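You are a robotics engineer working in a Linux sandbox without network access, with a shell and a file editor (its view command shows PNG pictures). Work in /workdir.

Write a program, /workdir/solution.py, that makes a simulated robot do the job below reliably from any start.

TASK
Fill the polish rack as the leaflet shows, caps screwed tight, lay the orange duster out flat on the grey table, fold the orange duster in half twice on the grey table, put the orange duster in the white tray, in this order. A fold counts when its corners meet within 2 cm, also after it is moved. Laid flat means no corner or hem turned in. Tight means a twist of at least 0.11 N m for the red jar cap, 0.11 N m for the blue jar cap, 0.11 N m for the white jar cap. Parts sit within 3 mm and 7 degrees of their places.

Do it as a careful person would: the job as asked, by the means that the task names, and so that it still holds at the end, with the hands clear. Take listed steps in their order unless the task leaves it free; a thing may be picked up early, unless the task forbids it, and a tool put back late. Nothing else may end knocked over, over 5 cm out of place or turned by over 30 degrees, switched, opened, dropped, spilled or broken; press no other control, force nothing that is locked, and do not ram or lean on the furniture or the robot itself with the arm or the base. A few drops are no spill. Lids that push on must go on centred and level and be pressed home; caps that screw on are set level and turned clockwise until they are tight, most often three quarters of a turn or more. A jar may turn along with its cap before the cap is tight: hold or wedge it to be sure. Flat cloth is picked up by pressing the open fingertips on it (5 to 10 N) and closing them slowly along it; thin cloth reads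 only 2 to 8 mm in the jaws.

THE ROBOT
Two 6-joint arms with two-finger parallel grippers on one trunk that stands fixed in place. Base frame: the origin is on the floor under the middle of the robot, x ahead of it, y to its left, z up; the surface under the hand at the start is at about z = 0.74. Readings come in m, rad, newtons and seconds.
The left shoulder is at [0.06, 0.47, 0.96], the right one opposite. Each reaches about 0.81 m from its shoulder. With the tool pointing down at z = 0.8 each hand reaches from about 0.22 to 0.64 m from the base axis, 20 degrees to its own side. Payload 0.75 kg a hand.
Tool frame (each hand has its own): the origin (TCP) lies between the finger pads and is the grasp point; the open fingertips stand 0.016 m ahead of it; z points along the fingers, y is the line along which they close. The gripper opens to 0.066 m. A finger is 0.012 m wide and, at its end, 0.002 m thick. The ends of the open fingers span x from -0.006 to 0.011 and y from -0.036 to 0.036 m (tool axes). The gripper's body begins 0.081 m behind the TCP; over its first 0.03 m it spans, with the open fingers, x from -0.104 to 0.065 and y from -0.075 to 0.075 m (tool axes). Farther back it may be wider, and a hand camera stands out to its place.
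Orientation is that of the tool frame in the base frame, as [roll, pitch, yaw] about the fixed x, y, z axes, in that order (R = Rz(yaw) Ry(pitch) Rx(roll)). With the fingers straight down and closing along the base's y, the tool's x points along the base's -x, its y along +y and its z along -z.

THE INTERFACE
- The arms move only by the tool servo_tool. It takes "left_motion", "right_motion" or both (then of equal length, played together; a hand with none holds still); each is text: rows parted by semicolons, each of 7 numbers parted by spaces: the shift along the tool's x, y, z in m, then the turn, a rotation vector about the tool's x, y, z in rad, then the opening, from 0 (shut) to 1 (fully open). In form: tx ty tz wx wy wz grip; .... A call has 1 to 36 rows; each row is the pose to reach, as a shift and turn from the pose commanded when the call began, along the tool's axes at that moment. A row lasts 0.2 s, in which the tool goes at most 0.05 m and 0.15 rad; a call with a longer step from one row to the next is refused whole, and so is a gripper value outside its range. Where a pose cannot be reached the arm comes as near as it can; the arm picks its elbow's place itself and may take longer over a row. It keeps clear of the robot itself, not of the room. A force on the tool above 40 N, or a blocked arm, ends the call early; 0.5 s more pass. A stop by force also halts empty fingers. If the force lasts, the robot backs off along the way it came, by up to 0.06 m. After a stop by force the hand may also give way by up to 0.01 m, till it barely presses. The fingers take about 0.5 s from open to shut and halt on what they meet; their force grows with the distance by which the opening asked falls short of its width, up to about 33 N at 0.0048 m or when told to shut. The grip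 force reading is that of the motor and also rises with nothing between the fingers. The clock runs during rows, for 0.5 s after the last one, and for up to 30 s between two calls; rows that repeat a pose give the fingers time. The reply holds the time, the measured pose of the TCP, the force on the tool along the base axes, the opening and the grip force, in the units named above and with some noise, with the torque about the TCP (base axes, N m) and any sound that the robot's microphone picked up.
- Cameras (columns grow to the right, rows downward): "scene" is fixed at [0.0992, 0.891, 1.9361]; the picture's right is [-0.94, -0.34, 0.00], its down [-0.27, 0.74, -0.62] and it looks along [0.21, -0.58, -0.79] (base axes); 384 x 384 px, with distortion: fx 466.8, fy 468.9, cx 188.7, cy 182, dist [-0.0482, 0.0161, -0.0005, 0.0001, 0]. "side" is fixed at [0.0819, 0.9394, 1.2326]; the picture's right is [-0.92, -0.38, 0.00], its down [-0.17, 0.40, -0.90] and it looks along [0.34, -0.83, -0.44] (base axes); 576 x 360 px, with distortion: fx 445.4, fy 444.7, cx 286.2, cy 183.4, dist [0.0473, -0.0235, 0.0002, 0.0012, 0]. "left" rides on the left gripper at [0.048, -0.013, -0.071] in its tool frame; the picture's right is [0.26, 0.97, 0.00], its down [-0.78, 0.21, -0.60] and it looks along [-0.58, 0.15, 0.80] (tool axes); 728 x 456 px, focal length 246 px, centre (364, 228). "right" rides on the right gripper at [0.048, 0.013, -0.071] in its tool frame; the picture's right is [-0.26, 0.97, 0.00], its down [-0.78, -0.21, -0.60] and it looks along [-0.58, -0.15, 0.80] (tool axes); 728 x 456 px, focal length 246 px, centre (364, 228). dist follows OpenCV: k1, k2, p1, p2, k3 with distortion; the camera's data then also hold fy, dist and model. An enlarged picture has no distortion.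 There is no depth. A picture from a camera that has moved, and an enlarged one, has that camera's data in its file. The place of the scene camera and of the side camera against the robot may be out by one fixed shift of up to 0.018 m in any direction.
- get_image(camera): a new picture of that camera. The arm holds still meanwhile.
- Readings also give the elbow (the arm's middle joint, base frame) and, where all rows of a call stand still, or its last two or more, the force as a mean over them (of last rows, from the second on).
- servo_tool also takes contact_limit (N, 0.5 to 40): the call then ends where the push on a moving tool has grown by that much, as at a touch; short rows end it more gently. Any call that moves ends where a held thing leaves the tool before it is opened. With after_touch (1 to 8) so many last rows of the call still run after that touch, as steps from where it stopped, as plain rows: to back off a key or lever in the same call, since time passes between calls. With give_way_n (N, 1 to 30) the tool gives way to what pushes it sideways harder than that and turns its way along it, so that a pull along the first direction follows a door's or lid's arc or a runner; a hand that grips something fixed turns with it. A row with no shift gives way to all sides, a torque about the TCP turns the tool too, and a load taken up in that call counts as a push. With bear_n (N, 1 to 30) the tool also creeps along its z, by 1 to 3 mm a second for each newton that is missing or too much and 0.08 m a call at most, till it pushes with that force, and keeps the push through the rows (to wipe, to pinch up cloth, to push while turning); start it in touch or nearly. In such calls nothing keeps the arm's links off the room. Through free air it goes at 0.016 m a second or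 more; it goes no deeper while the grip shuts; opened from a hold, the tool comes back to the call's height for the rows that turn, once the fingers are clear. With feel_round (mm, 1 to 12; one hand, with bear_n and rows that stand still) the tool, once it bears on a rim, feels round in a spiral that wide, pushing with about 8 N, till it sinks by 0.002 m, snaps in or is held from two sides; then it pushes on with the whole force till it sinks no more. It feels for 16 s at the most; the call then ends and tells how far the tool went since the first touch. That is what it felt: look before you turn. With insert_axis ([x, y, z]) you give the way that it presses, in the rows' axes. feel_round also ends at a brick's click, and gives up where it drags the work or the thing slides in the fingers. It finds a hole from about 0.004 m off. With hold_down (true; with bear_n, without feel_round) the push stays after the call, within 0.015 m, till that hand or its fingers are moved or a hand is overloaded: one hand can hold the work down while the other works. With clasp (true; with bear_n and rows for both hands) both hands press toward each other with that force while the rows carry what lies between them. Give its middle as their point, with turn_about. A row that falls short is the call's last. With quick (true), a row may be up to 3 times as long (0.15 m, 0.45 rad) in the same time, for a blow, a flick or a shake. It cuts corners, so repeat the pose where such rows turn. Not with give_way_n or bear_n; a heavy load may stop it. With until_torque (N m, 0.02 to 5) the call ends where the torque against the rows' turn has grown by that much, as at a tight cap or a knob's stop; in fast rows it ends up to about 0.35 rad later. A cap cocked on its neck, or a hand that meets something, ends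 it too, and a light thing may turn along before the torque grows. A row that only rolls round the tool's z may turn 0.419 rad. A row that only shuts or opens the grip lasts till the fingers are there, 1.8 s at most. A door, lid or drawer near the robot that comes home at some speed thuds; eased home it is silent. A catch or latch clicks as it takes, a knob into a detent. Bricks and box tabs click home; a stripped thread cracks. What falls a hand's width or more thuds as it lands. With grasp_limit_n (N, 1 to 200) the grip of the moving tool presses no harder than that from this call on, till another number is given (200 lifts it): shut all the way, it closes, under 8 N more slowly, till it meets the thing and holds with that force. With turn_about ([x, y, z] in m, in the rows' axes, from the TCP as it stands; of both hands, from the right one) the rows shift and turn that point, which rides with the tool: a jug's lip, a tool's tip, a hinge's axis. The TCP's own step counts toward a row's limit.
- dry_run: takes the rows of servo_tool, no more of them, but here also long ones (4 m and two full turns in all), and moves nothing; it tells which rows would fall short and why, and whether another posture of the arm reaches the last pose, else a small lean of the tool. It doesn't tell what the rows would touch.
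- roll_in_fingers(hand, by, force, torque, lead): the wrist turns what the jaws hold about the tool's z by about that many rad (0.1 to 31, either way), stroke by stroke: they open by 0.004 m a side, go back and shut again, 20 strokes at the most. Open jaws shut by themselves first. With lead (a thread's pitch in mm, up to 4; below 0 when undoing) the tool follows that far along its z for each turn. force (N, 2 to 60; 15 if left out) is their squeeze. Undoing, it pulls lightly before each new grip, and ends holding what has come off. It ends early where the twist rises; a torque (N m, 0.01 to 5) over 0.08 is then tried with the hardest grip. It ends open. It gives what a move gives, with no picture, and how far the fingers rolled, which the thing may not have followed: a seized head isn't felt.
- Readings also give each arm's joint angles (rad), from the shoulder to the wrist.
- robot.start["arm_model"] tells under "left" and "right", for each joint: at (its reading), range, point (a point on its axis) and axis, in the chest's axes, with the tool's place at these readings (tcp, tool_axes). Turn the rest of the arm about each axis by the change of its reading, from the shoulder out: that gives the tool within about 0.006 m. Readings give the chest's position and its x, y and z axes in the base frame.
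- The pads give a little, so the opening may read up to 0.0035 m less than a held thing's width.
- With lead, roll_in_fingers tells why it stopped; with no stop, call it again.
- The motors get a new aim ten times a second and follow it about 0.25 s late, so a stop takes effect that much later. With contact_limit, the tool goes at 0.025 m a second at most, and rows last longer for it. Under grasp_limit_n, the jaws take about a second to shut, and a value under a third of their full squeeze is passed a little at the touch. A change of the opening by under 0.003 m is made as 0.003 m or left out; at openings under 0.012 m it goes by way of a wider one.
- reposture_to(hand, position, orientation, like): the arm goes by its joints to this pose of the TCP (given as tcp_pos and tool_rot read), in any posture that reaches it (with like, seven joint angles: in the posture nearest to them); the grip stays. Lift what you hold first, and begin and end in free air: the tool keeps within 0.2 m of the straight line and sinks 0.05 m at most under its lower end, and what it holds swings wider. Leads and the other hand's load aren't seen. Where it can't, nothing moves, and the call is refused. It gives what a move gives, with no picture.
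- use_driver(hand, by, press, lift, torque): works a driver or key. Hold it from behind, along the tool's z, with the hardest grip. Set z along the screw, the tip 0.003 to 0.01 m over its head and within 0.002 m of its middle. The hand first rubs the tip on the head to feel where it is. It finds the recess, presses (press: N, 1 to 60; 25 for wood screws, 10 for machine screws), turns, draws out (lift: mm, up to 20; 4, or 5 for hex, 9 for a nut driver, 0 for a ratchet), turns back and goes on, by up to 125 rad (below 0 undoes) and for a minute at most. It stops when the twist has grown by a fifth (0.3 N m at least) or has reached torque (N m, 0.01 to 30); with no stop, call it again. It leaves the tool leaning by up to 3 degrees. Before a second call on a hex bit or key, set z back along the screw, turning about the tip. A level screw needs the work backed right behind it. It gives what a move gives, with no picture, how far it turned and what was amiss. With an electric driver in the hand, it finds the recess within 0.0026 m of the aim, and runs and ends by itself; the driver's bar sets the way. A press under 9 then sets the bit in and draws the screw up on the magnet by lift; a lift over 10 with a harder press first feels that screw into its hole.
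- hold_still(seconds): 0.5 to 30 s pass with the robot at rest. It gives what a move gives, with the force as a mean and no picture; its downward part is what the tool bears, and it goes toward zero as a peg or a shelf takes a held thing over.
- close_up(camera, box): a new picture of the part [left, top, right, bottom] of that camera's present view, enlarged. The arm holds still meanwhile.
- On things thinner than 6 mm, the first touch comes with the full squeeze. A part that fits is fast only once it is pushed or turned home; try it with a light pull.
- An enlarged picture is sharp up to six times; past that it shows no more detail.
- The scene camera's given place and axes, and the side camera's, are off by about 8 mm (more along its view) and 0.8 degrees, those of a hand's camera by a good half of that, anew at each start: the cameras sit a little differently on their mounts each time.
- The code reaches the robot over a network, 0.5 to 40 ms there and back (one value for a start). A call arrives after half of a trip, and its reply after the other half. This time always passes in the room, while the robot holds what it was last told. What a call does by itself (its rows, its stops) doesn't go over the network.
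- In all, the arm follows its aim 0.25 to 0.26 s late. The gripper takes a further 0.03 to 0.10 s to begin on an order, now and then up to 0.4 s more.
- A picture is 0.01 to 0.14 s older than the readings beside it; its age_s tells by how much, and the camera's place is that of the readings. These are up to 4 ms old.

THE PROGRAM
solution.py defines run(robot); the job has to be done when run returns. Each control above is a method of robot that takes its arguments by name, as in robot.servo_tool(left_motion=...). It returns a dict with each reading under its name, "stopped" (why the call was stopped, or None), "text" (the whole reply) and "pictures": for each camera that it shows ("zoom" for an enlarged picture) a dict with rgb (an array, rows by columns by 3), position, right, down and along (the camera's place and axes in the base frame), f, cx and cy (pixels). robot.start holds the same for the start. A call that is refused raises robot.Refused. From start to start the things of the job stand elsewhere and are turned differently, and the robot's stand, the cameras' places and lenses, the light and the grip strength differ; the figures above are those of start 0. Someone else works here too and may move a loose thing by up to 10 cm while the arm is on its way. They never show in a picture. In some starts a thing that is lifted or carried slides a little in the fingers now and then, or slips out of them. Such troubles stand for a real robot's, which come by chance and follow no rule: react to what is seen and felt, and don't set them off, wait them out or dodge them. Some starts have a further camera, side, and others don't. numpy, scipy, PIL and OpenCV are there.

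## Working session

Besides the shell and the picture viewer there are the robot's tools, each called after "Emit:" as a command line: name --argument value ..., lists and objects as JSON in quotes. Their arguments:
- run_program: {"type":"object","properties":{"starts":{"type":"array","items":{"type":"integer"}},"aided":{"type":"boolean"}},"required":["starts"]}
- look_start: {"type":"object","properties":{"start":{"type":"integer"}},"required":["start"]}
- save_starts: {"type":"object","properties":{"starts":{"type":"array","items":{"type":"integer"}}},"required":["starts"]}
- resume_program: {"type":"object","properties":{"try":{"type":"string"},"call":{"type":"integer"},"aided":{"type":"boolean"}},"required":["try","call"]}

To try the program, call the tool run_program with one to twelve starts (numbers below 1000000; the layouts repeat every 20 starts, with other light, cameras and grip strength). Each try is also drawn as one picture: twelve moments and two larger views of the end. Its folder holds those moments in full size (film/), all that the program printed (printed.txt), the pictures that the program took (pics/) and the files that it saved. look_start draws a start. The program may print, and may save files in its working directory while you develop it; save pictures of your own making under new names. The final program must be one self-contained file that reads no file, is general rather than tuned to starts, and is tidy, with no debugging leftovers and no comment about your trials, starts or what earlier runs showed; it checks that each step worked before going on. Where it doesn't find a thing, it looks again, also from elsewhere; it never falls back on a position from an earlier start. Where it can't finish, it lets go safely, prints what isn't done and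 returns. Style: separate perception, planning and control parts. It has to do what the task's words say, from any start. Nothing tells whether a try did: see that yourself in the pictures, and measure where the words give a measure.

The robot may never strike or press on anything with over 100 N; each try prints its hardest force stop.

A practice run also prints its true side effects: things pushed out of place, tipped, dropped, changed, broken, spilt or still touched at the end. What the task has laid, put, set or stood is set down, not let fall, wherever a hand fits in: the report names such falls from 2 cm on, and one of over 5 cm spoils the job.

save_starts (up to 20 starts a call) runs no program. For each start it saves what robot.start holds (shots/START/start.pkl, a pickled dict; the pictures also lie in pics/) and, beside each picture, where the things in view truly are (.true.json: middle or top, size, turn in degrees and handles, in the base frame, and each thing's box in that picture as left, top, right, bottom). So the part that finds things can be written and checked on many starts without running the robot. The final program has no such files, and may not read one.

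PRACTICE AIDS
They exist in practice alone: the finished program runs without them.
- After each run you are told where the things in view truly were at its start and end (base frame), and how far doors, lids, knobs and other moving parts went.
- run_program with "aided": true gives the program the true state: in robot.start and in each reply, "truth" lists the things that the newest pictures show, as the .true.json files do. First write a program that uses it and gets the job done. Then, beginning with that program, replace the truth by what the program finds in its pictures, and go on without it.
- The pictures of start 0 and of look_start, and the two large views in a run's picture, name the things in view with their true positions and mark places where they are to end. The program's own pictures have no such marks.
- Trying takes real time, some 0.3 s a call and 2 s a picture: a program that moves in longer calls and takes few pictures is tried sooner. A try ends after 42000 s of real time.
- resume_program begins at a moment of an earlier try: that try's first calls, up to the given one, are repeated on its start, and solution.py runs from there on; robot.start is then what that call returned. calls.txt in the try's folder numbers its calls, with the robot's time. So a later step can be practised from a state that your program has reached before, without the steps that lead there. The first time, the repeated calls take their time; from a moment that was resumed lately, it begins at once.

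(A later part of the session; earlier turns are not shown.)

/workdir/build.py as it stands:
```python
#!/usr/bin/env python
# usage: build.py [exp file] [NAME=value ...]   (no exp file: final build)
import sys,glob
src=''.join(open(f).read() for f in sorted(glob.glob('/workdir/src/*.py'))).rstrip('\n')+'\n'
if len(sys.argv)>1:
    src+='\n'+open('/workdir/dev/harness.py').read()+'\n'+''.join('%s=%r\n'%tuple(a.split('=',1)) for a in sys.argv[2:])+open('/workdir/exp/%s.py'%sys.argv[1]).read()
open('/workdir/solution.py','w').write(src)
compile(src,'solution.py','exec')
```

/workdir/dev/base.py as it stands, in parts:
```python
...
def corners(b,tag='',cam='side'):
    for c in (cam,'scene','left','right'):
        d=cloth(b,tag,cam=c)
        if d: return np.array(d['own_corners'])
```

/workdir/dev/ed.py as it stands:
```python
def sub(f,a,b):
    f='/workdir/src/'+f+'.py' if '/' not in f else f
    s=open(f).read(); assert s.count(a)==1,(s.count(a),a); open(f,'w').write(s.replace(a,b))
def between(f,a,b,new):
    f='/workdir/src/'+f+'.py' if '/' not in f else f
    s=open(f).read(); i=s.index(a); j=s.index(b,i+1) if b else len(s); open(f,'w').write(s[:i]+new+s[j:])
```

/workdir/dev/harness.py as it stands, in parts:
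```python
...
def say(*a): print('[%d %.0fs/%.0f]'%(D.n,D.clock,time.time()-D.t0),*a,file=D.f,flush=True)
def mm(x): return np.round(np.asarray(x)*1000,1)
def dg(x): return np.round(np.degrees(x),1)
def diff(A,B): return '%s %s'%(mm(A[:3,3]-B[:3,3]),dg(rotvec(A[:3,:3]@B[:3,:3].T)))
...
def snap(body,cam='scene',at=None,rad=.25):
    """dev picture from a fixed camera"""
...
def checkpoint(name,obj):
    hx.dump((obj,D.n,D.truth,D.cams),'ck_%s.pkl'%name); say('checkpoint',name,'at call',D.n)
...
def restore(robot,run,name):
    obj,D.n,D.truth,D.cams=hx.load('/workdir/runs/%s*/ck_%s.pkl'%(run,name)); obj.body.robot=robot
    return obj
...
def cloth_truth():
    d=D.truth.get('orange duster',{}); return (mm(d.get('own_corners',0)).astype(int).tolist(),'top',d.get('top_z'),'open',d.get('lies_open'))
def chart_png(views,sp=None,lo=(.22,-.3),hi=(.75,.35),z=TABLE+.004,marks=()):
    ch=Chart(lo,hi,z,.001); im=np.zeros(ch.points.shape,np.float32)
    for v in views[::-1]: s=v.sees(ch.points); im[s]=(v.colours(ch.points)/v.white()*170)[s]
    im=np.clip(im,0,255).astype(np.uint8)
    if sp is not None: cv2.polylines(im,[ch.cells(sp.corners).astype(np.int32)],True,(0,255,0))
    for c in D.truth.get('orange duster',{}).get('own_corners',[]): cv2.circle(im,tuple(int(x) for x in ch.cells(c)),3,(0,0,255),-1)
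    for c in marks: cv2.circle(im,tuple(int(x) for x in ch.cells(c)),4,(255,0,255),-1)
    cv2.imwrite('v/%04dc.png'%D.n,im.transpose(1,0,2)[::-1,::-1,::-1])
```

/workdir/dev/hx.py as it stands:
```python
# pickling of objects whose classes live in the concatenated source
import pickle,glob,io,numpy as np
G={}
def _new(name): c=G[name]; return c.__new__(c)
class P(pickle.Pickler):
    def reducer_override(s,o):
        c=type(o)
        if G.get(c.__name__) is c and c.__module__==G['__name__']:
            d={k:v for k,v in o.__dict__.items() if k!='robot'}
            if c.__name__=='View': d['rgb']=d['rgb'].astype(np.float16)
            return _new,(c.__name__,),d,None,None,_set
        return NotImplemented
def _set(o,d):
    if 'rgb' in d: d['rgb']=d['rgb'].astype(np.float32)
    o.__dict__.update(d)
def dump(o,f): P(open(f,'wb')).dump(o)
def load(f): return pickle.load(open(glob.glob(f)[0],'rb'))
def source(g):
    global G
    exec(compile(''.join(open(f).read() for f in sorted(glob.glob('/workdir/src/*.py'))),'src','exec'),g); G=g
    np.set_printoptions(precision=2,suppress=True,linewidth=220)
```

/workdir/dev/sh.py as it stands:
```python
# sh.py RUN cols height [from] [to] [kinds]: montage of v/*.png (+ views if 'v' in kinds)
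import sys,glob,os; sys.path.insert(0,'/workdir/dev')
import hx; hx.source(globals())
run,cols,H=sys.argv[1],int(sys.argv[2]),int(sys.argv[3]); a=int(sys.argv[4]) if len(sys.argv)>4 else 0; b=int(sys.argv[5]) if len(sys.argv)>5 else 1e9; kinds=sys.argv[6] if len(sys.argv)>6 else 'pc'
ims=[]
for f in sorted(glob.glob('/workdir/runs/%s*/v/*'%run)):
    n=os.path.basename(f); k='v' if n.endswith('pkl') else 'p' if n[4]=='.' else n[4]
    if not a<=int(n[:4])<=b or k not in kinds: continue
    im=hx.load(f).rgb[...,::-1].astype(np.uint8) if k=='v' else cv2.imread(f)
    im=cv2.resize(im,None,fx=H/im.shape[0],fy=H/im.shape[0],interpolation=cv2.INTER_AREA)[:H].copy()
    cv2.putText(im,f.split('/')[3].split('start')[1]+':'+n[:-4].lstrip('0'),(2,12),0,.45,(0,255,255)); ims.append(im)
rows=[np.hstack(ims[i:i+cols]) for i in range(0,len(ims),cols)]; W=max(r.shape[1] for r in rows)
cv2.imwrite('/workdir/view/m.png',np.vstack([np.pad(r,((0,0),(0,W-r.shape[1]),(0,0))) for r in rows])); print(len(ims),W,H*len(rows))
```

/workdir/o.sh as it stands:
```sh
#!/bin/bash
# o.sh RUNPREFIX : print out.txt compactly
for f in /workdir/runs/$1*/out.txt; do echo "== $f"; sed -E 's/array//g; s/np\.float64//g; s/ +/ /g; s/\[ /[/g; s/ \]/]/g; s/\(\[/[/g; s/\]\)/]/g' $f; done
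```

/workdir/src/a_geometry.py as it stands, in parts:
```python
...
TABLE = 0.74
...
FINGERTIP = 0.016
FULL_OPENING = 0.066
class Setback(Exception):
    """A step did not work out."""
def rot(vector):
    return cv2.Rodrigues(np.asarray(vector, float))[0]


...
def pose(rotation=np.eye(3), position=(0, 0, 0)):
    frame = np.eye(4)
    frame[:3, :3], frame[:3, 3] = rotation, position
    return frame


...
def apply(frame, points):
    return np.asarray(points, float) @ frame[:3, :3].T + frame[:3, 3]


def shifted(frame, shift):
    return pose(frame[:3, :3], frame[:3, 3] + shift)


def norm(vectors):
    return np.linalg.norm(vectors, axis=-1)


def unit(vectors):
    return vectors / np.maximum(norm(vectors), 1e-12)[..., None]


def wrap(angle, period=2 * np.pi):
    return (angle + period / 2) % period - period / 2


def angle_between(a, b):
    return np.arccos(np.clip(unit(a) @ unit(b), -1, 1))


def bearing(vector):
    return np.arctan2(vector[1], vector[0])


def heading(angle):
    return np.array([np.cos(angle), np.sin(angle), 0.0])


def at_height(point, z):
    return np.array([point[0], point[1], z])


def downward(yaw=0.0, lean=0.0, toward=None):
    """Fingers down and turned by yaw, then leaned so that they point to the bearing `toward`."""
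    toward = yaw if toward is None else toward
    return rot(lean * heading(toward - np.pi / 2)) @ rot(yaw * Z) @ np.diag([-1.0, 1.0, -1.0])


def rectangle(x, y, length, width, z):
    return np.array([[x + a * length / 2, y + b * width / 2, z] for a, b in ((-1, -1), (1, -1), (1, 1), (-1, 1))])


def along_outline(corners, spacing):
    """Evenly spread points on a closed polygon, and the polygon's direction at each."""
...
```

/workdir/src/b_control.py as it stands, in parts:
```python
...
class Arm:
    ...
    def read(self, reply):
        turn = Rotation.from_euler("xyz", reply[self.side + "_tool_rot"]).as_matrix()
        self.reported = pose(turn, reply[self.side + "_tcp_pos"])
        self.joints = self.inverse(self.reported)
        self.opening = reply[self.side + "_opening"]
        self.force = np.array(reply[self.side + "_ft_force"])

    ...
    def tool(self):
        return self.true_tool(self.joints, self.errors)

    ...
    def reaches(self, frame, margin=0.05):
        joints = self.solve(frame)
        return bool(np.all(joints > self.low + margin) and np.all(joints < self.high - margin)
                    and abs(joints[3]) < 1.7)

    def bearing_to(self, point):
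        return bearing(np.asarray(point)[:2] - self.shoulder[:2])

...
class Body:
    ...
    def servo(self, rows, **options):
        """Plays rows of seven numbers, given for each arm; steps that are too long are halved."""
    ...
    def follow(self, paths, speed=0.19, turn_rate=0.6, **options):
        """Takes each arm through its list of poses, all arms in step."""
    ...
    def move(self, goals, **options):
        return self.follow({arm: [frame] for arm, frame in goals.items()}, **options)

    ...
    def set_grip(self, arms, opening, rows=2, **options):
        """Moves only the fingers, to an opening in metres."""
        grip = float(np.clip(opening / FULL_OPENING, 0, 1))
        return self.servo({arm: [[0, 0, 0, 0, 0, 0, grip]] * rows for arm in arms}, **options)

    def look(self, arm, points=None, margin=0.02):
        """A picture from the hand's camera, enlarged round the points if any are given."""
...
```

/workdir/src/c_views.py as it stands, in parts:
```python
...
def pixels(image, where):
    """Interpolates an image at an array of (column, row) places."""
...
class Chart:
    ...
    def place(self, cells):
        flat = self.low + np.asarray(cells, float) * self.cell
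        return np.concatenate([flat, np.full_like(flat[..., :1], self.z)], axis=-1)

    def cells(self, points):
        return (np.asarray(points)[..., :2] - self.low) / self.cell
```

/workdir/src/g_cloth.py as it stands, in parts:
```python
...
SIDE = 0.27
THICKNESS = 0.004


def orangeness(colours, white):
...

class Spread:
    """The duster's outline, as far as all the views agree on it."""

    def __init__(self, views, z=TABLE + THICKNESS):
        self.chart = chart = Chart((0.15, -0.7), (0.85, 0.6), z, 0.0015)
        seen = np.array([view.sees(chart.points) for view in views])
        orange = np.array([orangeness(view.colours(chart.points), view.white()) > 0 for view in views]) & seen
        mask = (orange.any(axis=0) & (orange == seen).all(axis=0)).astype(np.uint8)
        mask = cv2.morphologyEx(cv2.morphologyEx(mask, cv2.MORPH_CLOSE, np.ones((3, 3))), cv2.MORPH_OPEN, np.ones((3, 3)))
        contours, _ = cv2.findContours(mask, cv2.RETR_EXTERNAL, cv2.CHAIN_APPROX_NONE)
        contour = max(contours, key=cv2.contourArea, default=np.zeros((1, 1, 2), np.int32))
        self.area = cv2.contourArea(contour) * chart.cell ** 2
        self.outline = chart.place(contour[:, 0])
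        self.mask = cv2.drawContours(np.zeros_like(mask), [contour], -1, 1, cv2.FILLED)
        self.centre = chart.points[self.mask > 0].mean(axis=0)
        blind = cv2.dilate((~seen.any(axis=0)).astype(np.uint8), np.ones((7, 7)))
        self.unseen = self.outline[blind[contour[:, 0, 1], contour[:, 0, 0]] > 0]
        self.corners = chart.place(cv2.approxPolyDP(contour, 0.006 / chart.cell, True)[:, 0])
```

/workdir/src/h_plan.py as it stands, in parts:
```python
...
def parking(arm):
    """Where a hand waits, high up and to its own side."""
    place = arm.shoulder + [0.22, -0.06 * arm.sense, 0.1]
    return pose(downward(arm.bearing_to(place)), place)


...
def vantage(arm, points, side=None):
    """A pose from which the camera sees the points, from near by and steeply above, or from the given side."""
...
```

View /workdir/view/m.png

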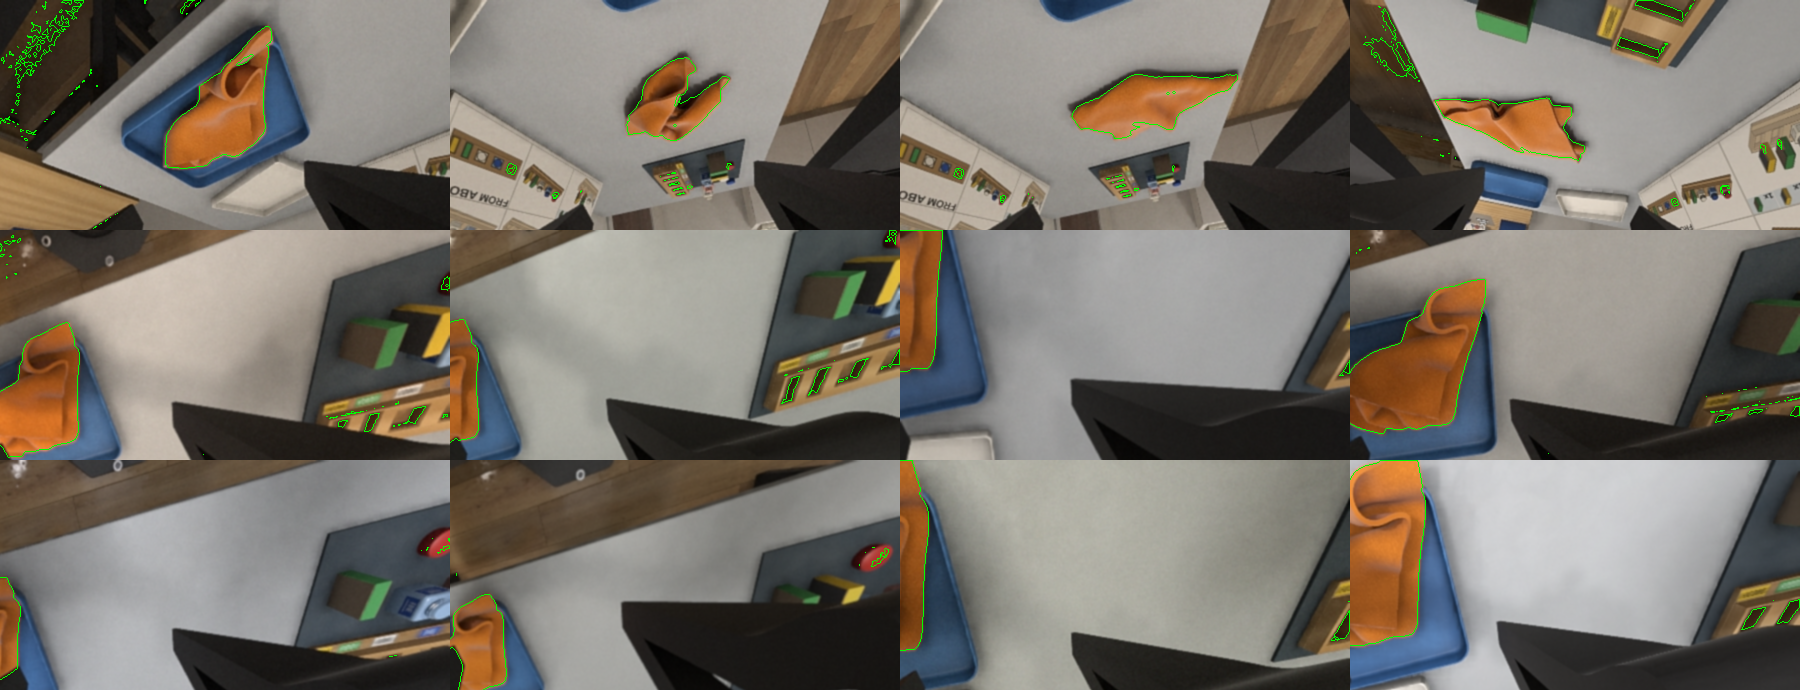

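```bash
cd /workdir; cat > exp/cl.py <<'E'
def leaning(arm,tip,yaw,lean=0,toward=None):
    """tool pose with its fingertips at tip"""
    for l in np.arange(lean,1.25,.03):
        R=downward(yaw,l,arm.bearing_to(tip) if toward is None else toward); T=pose(R,np.array(tip)-FINGERTIP*R[:,2])
        if arm.reaches(T): return T
    raise Setback('unreachable %s %s'%(arm.side,tip))
def tip_of(T): return apply(T,[0,0,FINGERTIP])
def near_yaw(arm,p,yaw): return arm.bearing_to(p)+wrap(yaw-arm.bearing_to(p),np.pi)
def pinch_pose(arm,p,closing,dev=.8):
    best=[]
    for d in np.linspace(-dev,dev,13):
        yaw=near_yaw(arm,p,bearing(closing)-np.pi/2+d)
        try: T=leaning(arm,p,yaw,0,yaw)
        except Setback: continue
        l=angle_between(T[:3,2],-Z)
        if l<.85: best.append((abs(d)+.8*l,T))
    if not best: raise Setback('no pinch')
    return min(best,key=lambda o:o[0])[1]
def yaw_of(T):
    ax=np.cross(T[:3,2],-Z); R=rot(unit(ax)*angle_between(T[:3,2],-Z))@T[:3,:3]; return bearing(-R[:,0])
def survey(body,pts,both=True):
    views=[]; pts=np.array(pts)
    for k in range(4):
        arm=body.arms[::-1][k%2]; other=body.arms[arm is body.left]
        G={arm:vantage(arm,pts)}
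        if norm(other.tool[:3,3]-G[arm][:3,3])<.35: G[other]=parking(other)
        body.move(G,grip=1); views.append(body.look(arm)); sp=Spread(views)
        pts=sp.outline[::20] if k==0 or not len(sp.unseen) else np.vstack([sp.unseen[::3],sp.outline[::100]])
        if not len(sp.unseen) and k>0: break
    chart_png(views,sp); say('survey',len(views),'area %.2f'%(sp.area/SIDE**2),'unseen',len(sp.unseen),mm(sp.corners[:,:2]).astype(int).tolist(),'\n      truth',cloth_truth())
    return sp
def zone(x,y,a=.16,b=.14): r=rectangle(x,y,2*a,2*b,TABLE); return np.vstack([r,along_outline(r,.06)[0]])
def state(body,tag,arms): say(tag,[(a.side[0],mm(tip_of(a.tool)),mm(a.opening),a.force) for a in arms])
def close_look(body,arms): [body.look(a,apply(a.tool,[0,0,.01]),.04) for a in arms]
def pinch(body,G,width=.04,force=7,rows=10,look=1):
    arms=list(G); g=width/FULL_OPENING
    body.move({a:shifted(G[a],.08*Z) for a in G},grip=g)
    body.move({a:shifted(G[a],.025*Z) for a in G},speed=.1)
    body.move({a:shifted(G[a],.004*Z) for a in G},speed=.05)
    body.servo({a:[[0,0,0,0,0,0,g]]*4 for a in G},bear_n=force); state(body,' borne',arms)
    if look>1: close_look(body,arms)
    r=body.servo({a:[[0,0,0,0,0,0,x] for x in [*np.linspace(g,0,rows+1)[1:],0,0]] for a in G},bear_n=force)
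    if r['stopped']: body.set_grip(arms,0,4)
    state(body,' shut',arms)
    body.move({a:shifted(a.tool,.04*Z) for a in G},speed=.08); state(body,' lifted',arms)
    if look: close_look(body,arms)
def release(body,arms,away):
    body.set_grip(arms,.03); body.follow({a:[shifted(a.tool,away+.01*Z),shifted(a.tool,away+.09*Z)] for a in arms},speed=.12)
def hems(sp):
    K=sp.corners; n=len(K); out=[]
    if np.cross(K-sp.centre,np.roll(K,-1,0)-sp.centre)[:,2].sum()<0: K=K[::-1]
    for i in range(n):
        a,v,b=K[i-1],K[i],K[(i+1)%n]
        if np.cross(v-a,b-v)[2]<=0: continue
        ang=angle_between(a-v,b-v)
        for p,o in ((a,b),(b,a)): out.append((v,p,o,ang))
    return out
def two_hand(body,v,p,inward,ymid,x0,x1,h0):
    e=unit(p-v); d=norm(p-v)
    pts=[v+.02*e+.004*inward,p-.02*e+.004*inward]; flip=pts[0][1]<pts[1][1]
    P=dict(zip(body.arms,pts[::-1] if flip else pts))
    G={a:pinch_pose(a,at_height(P[a],TABLE+.003),inward) for a in P}
    pinch(body,G,look=2)
    L,R=body.arms; span=tip_of(L.tool)-tip_of(R.tool); gap=norm(span); turn=wrap(np.pi/2-bearing(span)); mid=(tip_of(L.tool)+tip_of(R.tool))/2
    yaws={a:yaw_of(a.tool) for a in P}; yc=ymid+(-1 if flip else 1)*(SIDE-.04-gap)/2
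    def at(c,s=1): return {a:leaning(a,c-a.sense*gap/2*heading(np.pi/2-(1-s)*turn),yaws[a]+s*turn) for a in P}
    top=np.array([x0,yc,TABLE+h0])
    W=[at(at_height(mid+(top-mid)*s**2,mid[2]+(top[2]-mid[2])*np.sin(s*np.pi/2)),s) for s in np.linspace(0,1,6)[1:]]
    body.follow({a:[w[a] for w in W] for a in P},speed=.15,rest=3); snap(body,'side',[x0,yc,TABLE+.15],.35)
    W=[at(np.array([x0+(x1-x0)*s,yc,TABLE+.02+(h0-.02)*max(0,1-s/.9)])) for s in np.linspace(0,1,11)[1:]]
    body.follow({a:[w[a] for w in W] for a in P},speed=.12); snap(body,'side',[(x0+x1)/2,yc,TABLE+.05],.25); state(body,' laid',P)
    release(body,list(P),.02*np.sign(x1-x0)*X)
def spread_step(body,sp,ymid,xn):
    C=[c for c in hems(sp) if 1.15<c[3]<2.0 and .1<norm(c[1]-c[0])<.3]
    v,p,o,ang=max(C,key=lambda c:norm(c[1]-c[0])+.3*min(.1,norm(c[2]-c[0]))-.15*abs(c[3]-np.pi/2))
    say('hem',mm(v),mm(p),dg(ang),mm(norm(p-v)))
    e=unit(p-v); inward=unit((o-v)-((o-v)@e)*e)
    two_hand(body,v,p,inward,ymid,xn+.29,xn,.29 if norm(p-v)>.24 else .33)
def from_dish(body,ymid,xn):
    L,R=body.arms
    body.move({R:vantage(R,zone(.42,-.33,.12,.12))}); v=body.look(R); sp=Spread([v],TABLE+.035); chart_png([v],sp,(.22,-.6),(.8,0),TABLE+.035)
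    far=sp.outline[np.argmax(norm(sp.outline-sp.centre))]; g=sp.centre+.4*(far-sp.centre); e=unit(far-sp.centre)
    G=pinch_pose(R,at_height(g,TABLE+.022),np.cross(e,Z))
    body.move({R:shifted(G,.09*Z)},grip=.7); body.move({R:G},speed=.06)
    body.set_grip([R],0,4); state(body,'shut',[R]); body.look(R); yaw=yaw_of(R.tool)
    body.follow({R:[leaning(R,at_height(sp.centre,TABLE+.2),yaw),leaning(R,at_height(sp.centre,TABLE+.38),yaw)]})
    body.move({R:leaning(R,[xn,ymid,TABLE+.36],yaw)},rest=2); state(body,'up',[R]); snap(body,'side',[xn,ymid,TABLE+.2],.35)
    body.follow({R:[leaning(R,[xn+dx,ymid,TABLE+h],yaw) for dx,h in ((0,.3),(.06,.22),(.13,.14),(.2,.07),(.27,.04))]},speed=.15)
    release(body,[R],0*X)
E
cat > exp/x3.py <<'E'
exec(open('/workdir/exp/cl.py').read())
def run(robot):
    b=restore(robot,'012_start7','ready'); body=b.body; y=-.03; xn=.35
    from_dish(body,y,xn)
    for k in range(3):
        sp=survey(body,zone(.48,y)); checkpoint('s%d'%k,(b))
        if sp.area>.96*SIDE**2: break
        spread_step(body,sp,y,xn)
    else: survey(body,zone(.48,y)); checkpoint('s3',b)
E
./build.py x3
```

```text
(no output)
```

Emit:
resume_program --try "012_start7" --call 46 --aided true

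```text
start 7: the program crashed; ended at 128 s after 16 calls; force stops 0; side effects: none; picture: runs/015_start7/film.png
truly, at the start (base frame, m): coarse compound jar middle [0.485, 0.348, 0.773], turned -90.0 degrees; fine compound jar middle [0.485, 0.286, 0.773], turned -90.0 degrees; finish compound jar middle [0.492, 0.459, 0.771], turned 99.0 degrees; rough sanding block middle [0.45, 0.193, 0.774], turned -90.0 degrees; smooth sanding block middle [0.45, 0.239, 0.774], turned -90.0 degrees; red jar cap middle [0.415, 0.286, 0.753], turned 90.0 degrees; blue jar cap middle [0.406, 0.444, 0.753], turned -120.0 degrees; white jar cap middle [0.43, 0.389, 0.753], turned -86.0 degrees; orange duster middle [0.408, -0.352, 0.764], its own corners [[0.422, -0.334, 0.747], [0.479, -0.415, 0.75], [0.459, -0.319, 0.789], [0.319, -0.239, 0.782]], 32% lying open; grey table top [0.648, -0.005, 0.74], turned -90.0 degrees; linen tray top [0.708, -0.382, 0.744], turned -71.0 degrees; blue dish middle [0.435, -0.36, 0.755], turned -92.0 degrees; hard rubber board middle [0.51, 0.305, 0.743], turned -90.0 degrees
truly, at the end (base frame, m): coarse compound jar middle [0.485, 0.348, 0.773], turned -90.0 degrees; fine compound jar middle [0.485, 0.286, 0.773], turned -90.0 degrees; finish compound jar middle [0.492, 0.459, 0.771], turned 99.0 degrees; rough sanding block middle [0.45, 0.193, 0.774], turned -90.0 degrees; smooth sanding block middle [0.45, 0.239, 0.774], turned -90.0 degrees; red jar cap middle [0.415, 0.286, 0.753], turned 90.0 degrees; blue jar cap middle [0.406, 0.444, 0.753], turned -120.0 degrees; white jar cap middle [0.43, 0.389, 0.753], turned -86.0 degrees; orange duster middle [0.514, -0.029, 0.752], its own corners [[0.357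, 0.063, 0.745], [0.408, -0.128, 0.743], [0.595, -0.009, 0.743], [0.552, -0.059, 0.748]], 53% lying open; grey table top [0.648, -0.005, 0.74], turned -90.0 degrees; linen tray top [0.708, -0.382, 0.744], turned -71.0 degrees; blue dish middle [0.435, -0.36, 0.755], turned -92.0 degrees; hard rubber board middle [0.51, 0.305, 0.743], turned -90.0 degrees
Traceback (most recent call last):
  File "solution.py", line 751, in run
    spread_step(body,sp,y,xn)
    ~~~~~~~~~~~^^^^^^^^^^^^^^
  File "<string>", line 75, in spread_step
ValueError: max() iterable argument is empty
```

```bash
cd /workdir; ./o.sh 015; python dev/sh.py 015 5 260 0 999 pc
```

```text
== /workdir/runs/015_start7/out.txt
[51 106s/54] shut [('r', [359.3, -302.9, 761.9], (6.2), [2.5, 0.8, 3.1])]
[54 112s/78] up [('r', [353.2, -26.7, 1096.9], (5.0), [-6. , -9.4, -6.4])]
[62 128s/117] survey 2 area 0.53 unseen 0 [[354, 59], [400, 74], [510, 42], [615, -7], [657, -14], [649, -28], [664, -26], [666, -52], [619, -73], [546, -125], [474, -115], [402, -130], [397, -86], [409, -52], [421, -46], [390, -17]] 
 truth [[357, 63, 745], [408, -128, 743], [595, -9, 743], [552, -59, 748]], 'top', 0.78, 'open', 0.53)
[62 128s/117] checkpoint s0 at call 62
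3 1006 260
```

View /workdir/view/m.png

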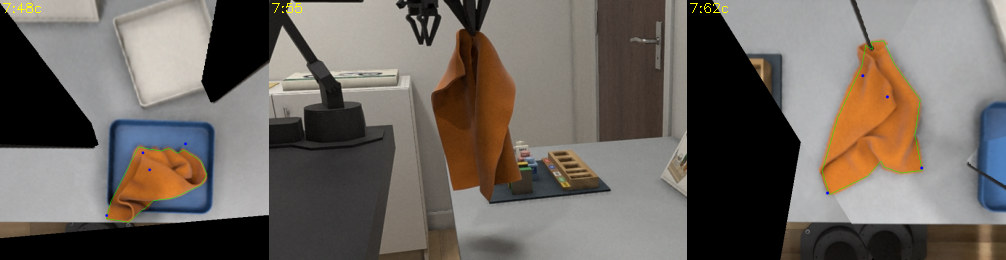

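```bash
cd /workdir; python - <<'E'
import sys; sys.path.insert(0,'dev')
from ed import *
between('g_cloth','        self.outline =','        self.mask =','''        self.outline = evenly_spaced(chart.place(contour[:, 0]))
''')
between('g_cloth','        self.unseen =',None,'''        self.unseen = self.outline[pixels(blind, chart.cells(self.outline) + 0.5) > 0]

    def at(self, index):
        return self.outline[np.asarray(index) % len(self.outline)]

    def angles(self, reach):
        """The outline's inner angle at each of its points, measured over `reach` steps to either side."""
        ahead, behind = (np.roll(self.outline, shift, axis=0) - self.outline for shift in (-reach, reach))
        return (bearing(behind.T) - bearing(ahead.T)) % (2 * np.pi)

    def tips(self):
        """The outline's sharp points: their indices, and how much each looks like a corner of the duster."""
        near, middle, far = (self.angles(reach) for reach in (8, 14, 20))
        sharpness = near + middle
        sharpest = np.min([np.roll(sharpness, shift) for shift in range(-10, 11)], axis=0)
        found = np.flatnonzero((sharpness == sharpest) & (middle < 2.3))
        misfit = ((near - 1.75) / 0.5) ** 2 + ((middle - 1.65) / 0.45) ** 2 + ((far - 1.6) / 0.5) ** 2
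        return found, np.exp(-misfit[found] / 2)

    def inward(self, index):
        return unit(np.cross(Z, self.at(index + 5) - self.at(index - 5)))


''')
sub('g_cloth','''class Spread:''','''def evenly_spaced(outline):
    """A closed outline, smoothed, running anticlockwise in steps of STEP."""
    if np.cross(outline, np.roll(outline, -1, axis=0))[:, 2].sum() < 0:
        outline = outline[::-1]
    outline = np.mean([np.roll(outline, shift, axis=0) for shift in range(-2, 3)], axis=0)
    way = np.r_[0, np.cumsum(norm(np.diff(outline, axis=0)))]
    return np.column_stack([np.interp(np.arange(0, way[-1] + STEP / 2, STEP), way, values) for values in outline.T])


class Spread:''')
sub('g_cloth','THICKNESS = 0.004\n','THICKNESS = 0.004\nSTEP = 0.002\n')
sub('/workdir/dev/harness.py',"cv2.polylines(im,[ch.cells(sp.corners).astype(np.int32)],True,(0,255,0))","cv2.polylines(im,[ch.cells(sp.outline).astype(np.int32)],True,(0,255,0))")
f='/workdir/exp/cl.py'
sub(f,"mm(sp.corners[:,:2]).astype(int).tolist()","[(*mm(sp.at(i)[:2]).astype(int).tolist(),round(l,2)) for i,l in zip(*sp.tips())]")
between(f,'def hems','def from_dish','''def hem_options(sp):
    idx,like=sp.tips(); n=len(sp.outline); out=[]
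    for k,i in enumerate(idx):
        for s in (1,-1):
            for m in range(1,len(idx)):
                kk=(k+s*m)%len(idx); steps=(s*(idx[kk]-i))%n
                if .19<steps*STEP<.31 and norm(sp.at(i)-sp.at(idx[kk]))>.13: out.append((like[k]*like[kk]*.8**(m-1),i,s,steps,True))
            steps=20
            while steps<130:
                P=sp.at(i+s*np.arange(steps+1)); e=unit(P[-1]-P[0])
                if np.abs(np.cross(P-P[0],e)[:,2]).max()>.008: break
                steps+=2
            if steps*STEP>.12: out.append((like[k]*steps*STEP/SIDE*.6,i,s,steps-4,False))
    return sorted(out,key=lambda o:-o[0])
def two_hand(body,pts,inwards,gap2,ymid,x0,x1,h0):
    flip=pts[0][1]<pts[1][1]; order=[1,0] if flip else [0,1]
    P={a:pts[k] for a,k in zip(body.arms,order)}
    G={a:pinch_pose(a,at_height(pts[k],TABLE+.003),inwards[k]) for a,k in zip(body.arms,order)}
    pinch(body,G,look=2)
    L,R=body.arms; span=tip_of(L.tool)-tip_of(R.tool); gap=norm(span); gap2=max(gap,gap2); turn=wrap(np.pi/2-bearing(span)); mid=(tip_of(L.tool)+tip_of(R.tool))/2
    yaws={a:yaw_of(a.tool) for a in P}; yc=ymid+(-1 if flip else 1)*(SIDE-.04-gap2)/2
    twist={a:wrap(-yaws[a]+np.pi/2-turn,np.pi)+turn for a in P}
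    def at(c,s=1): return {a:leaning(a,c-a.sense*(gap+s*(gap2-gap))/2*heading(np.pi/2-(1-s)*turn),yaws[a]+s*twist[a]) for a in P}
    top=np.array([x0,yc,TABLE+h0])
    W=[at(at_height(mid+(top-mid)*s**2,mid[2]+(top[2]-mid[2])*np.sin(s*np.pi/2)),s) for s in np.linspace(0,1,6)[1:]]
    body.follow({a:[w[a] for w in W] for a in P},speed=.15,rest=3); snap(body,'side',[x0,yc,TABLE+.15],.35); state(body,' hung',P)
    W=[at(np.array([x0+(x1-x0)*s,yc,TABLE+.02+(h0-.02)*max(0,1-s/.9)])) for s in np.linspace(0,1,11)[1:]]
    body.follow({a:[w[a] for w in W] for a in P},speed=.12); snap(body,'side',[(x0+x1)/2,yc,TABLE+.05],.25); state(body,' laid',P)
    release(body,list(P),.02*np.sign(x1-x0)*X)
def spread_step(body,sp,ymid,xn):
    C=hem_options(sp); say('options',[(round(c[0],2),mm(sp.at(c[1])[:2]),c[2],c[3]*2,c[4]) for c in C[:4]])
    _,i,s,steps,full=C[0]; I=[i+s*11,i+s*(steps-11)]
    two_hand(body,[sp.at(k)+.004*sp.inward(k) for k in I],[sp.inward(k) for k in I],.22 if full else 0,ymid,xn+.29,xn,.29 if full else .33)
''')
E
cat > exp/x3.py <<'E'
exec(open('/workdir/exp/cl.py').read())
def run(robot):
    b=restore(robot,'015_start7','s0'); body=b.body; y=-.03; xn=.35
    for k in range(1,4):
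        sp=survey(body,zone(.48,y)); checkpoint('s%d'%k,(b))
        if sp.area>.96*SIDE**2 or k==3: break
        spread_step(body,sp,y,xn)
E
./build.py x3
```

```text
(no output)
```

Emit:
resume_program --try "015_start7" --call 62 --aided true

```text
start 7: the program ran to its end; ended at 223 s after 45 calls; force stops 1, the hardest at 40 N; side effects: none; picture: runs/016_start7/film.png
truly, at the start (base frame, m): coarse compound jar middle [0.485, 0.348, 0.773], turned -90.0 degrees; fine compound jar middle [0.485, 0.286, 0.773], turned -90.0 degrees; finish compound jar middle [0.492, 0.459, 0.771], turned 99.0 degrees; rough sanding block middle [0.45, 0.193, 0.774], turned -90.0 degrees; smooth sanding block middle [0.45, 0.239, 0.774], turned -90.0 degrees; red jar cap middle [0.415, 0.286, 0.753], turned 90.0 degrees; blue jar cap middle [0.406, 0.444, 0.753], turned -120.0 degrees; white jar cap middle [0.43, 0.389, 0.753], turned -86.0 degrees; orange duster middle [0.408, -0.352, 0.764], its own corners [[0.422, -0.334, 0.747], [0.479, -0.415, 0.75], [0.459, -0.319, 0.789], [0.319, -0.239, 0.782]], 32% lying open; grey table top [0.648, -0.005, 0.74], turned -90.0 degrees; linen tray top [0.708, -0.382, 0.744], turned -71.0 degrees; blue dish middle [0.435, -0.36, 0.755], turned -92.0 degrees; hard rubber board middle [0.51, 0.305, 0.743], turned -90.0 degrees
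truly, at the end (base frame, m): coarse compound jar middle [0.485, 0.348, 0.773], turned -90.0 degrees; fine compound jar middle [0.485, 0.286, 0.773], turned -90.0 degrees; finish compound jar middle [0.492, 0.459, 0.771], turned 99.0 degrees; rough sanding block middle [0.45, 0.193, 0.774], turned -90.0 degrees; smooth sanding block middle [0.45, 0.239, 0.774], turned -90.0 degrees; red jar cap middle [0.415, 0.286, 0.753], turned 90.0 degrees; blue jar cap middle [0.406, 0.444, 0.753], turned -120.0 degrees; white jar cap middle [0.43, 0.389, 0.753], turned -86.0 degrees; orange duster middle [0.514, -0.029, 0.752], its own corners [[0.357, 0.063, 0.744], [0.408, -0.128, 0.743], [0.595, -0.009, 0.743], [0.551, -0.06, 0.748]], 53% lying open; grey table top [0.648, -0.005, 0.74], turned -90.0 degrees; linen tray top [0.708, -0.382, 0.744], turned -71.0 degrees; blue dish middle [0.435, -0.36, 0.755], turned -92.0 degrees; hard rubber board middle [0.51, 0.305, 0.743], turned -90.0 degrees
```

```bash
cd /workdir; ./o.sh 016; python dev/sh.py 016 5 240 66 999 pcv
```

```text
== /workdir/runs/016_start7/out.txt
[66 142s/130] survey 2 area 0.52 unseen 0 [(667, -53, (0.25)), (662, -19, (0.25)), (356, 56, (0.99)), (403, -126, (1.0))] 
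 truth [[357, 63, 745], [408, -128, 743], [595, -9, 743], [552, -59, 748]], 'top', 0.78, 'open', 0.53)
[66 142s/130] checkpoint s1 at call 66
[66 142s/130] options [((0.99), [356.2, 56.4], 1, np.int64(214), True), ((0.99), [403.8, -126.1], -1, np.int64(214), True), ((0.3), [356.2, 56.4], 1, 128, False), ((0.25), [667.2, -53.5], -1, np.int64(294), True)]
[68 148s/136] call servo_tool {} stopped in row 1 (right hand): the arm was blocked (hand on the other arm); the commanded pose is now the measured one []
[69 151s/140] call servo_tool {} stopped in row 11 (right hand): the arm was blocked (hand on the other arm); the commanded pose is now the measured one []
[70 153s/143] borne [('l', [381.1, 48.1, 751.5], (40.0), [-3.4, 4.1, 2.7]), ('r', [455.2, -160.8, 745.4], (39.7), [-5.1, -3.8, 2.])]
[73 158s/162] shut [('l', [384.8, 45.5, 744.4], (0.0), [-6.3, 8.5, 8.6]), ('r', [452.3, -162.1, 739.6], (0.0), [-6.7, -5.8, 11.5])]
[74 159s/165] lifted [('l', [382.2, 48.1, 771.2], (0.0), [-1.3, 0.8, -4.4]), ('r', [452.7, -164.2, 768.8], (0.0), [1.3, -0.4, -5.8])]
[78 164s/171] hung [('l', [639.5, 87.1, 1036.6], (0.0), [-13. , 8.2, -3.4]), ('r', [637. , -138.6, 1034.6], (0.0), [-8.4, -3.2, -1.2])]
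[80 168s/176] laid [('l', [352.3, 88.6, 752.4], (0.0), [6.1, -9.7, -3.4]), ('r', [354.3, -139.4, 756.3], (0.0), [6.4, 6.7, -4.1])]
[86 183s/191] survey 2 area 0.52 unseen 0 [(665, -52, (0.79)), (656, -15, (0.14)), (356, 58, (0.98)), (403, -128, (1.0))] 
 truth [[357, 63, 744], [408, -128, 743], [595, -9, 743], [552, -59, 748]], 'top', 0.78, 'open', 0.53)
[86 183s/191] checkpoint s2 at call 86
[86 183s/191] options [((0.97), [356.3, 58.4], 1, np.int64(216), True), ((0.97), [403.4, -128.4], -1, np.int64(216), True), ((0.79), [665.8, -52.9], -1, np.int64(290), True), ((0.79), [403.4, -128.4], 1, np.int64(290), True)]
[88 190s/197] call servo_tool {} stopped in row 2 (right hand): the arm was blocked (hand on the other arm); the commanded pose is now the measured one []
[90 194s/205] borne [('l', [383.7, 56.2, 748.9], (40.0), [-7.7, 27.4, 8.1]), ('r', [444.6, -161. , 739.8], (39.7), [1.8, -36.4, 2.])]
[93 195s/209] call servo_tool {'bear_n': 7} stopped in row 2 (right hand): the force on the tool passed its limit at 40 N (the readings are from after the stop) (hand on the other arm); the commanded pose is now the measured one []
[94 196s/212] shut [('l', [384.1, 56.1, 748.8], (0.0), [0.2, -1.7, -0.2]), ('r', [445.1, -161.3, 740.], (0.0), [2.6, 3.1, 3.3])]
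[95 197s/214] lifted [('l', [385.6, 54.3, 787.9], (0.0), [-0.9, 0.3, -4.5]), ('r', [442.5, -163.8, 776.7], (0.0), [-0.9, -0.7, -3.9])]
[99 202s/219] hung [('l', [639.6, 87.9, 1041.6], (0.0), [0.4, -0.6, 1.6]), ('r', [640.2, -143.5, 1039.], (0.0), [-5.9, -3.1, -1.])]
[101 208s/226] laid [('l', [349.5, 88.7, 752.], (0.0), [6.3, -8.4, -4.]), ('r', [349.9, -143.4, 756.6], (0.0), [7.3, 7.5, -4.2])]
[107 223s/241] survey 2 area 0.52 unseen 0 [(403, -128, (0.99)), (664, -52, (0.71)), (653, -15, (0.1)), (356, 58, (0.99))] 
 truth [[357, 63, 744], [408, -128, 743], [595, -9, 743], [551, -60, 748]], 'top', 0.78, 'open', 0.53)
[107 223s/241] checkpoint s3 at call 107
20 1921 960
```

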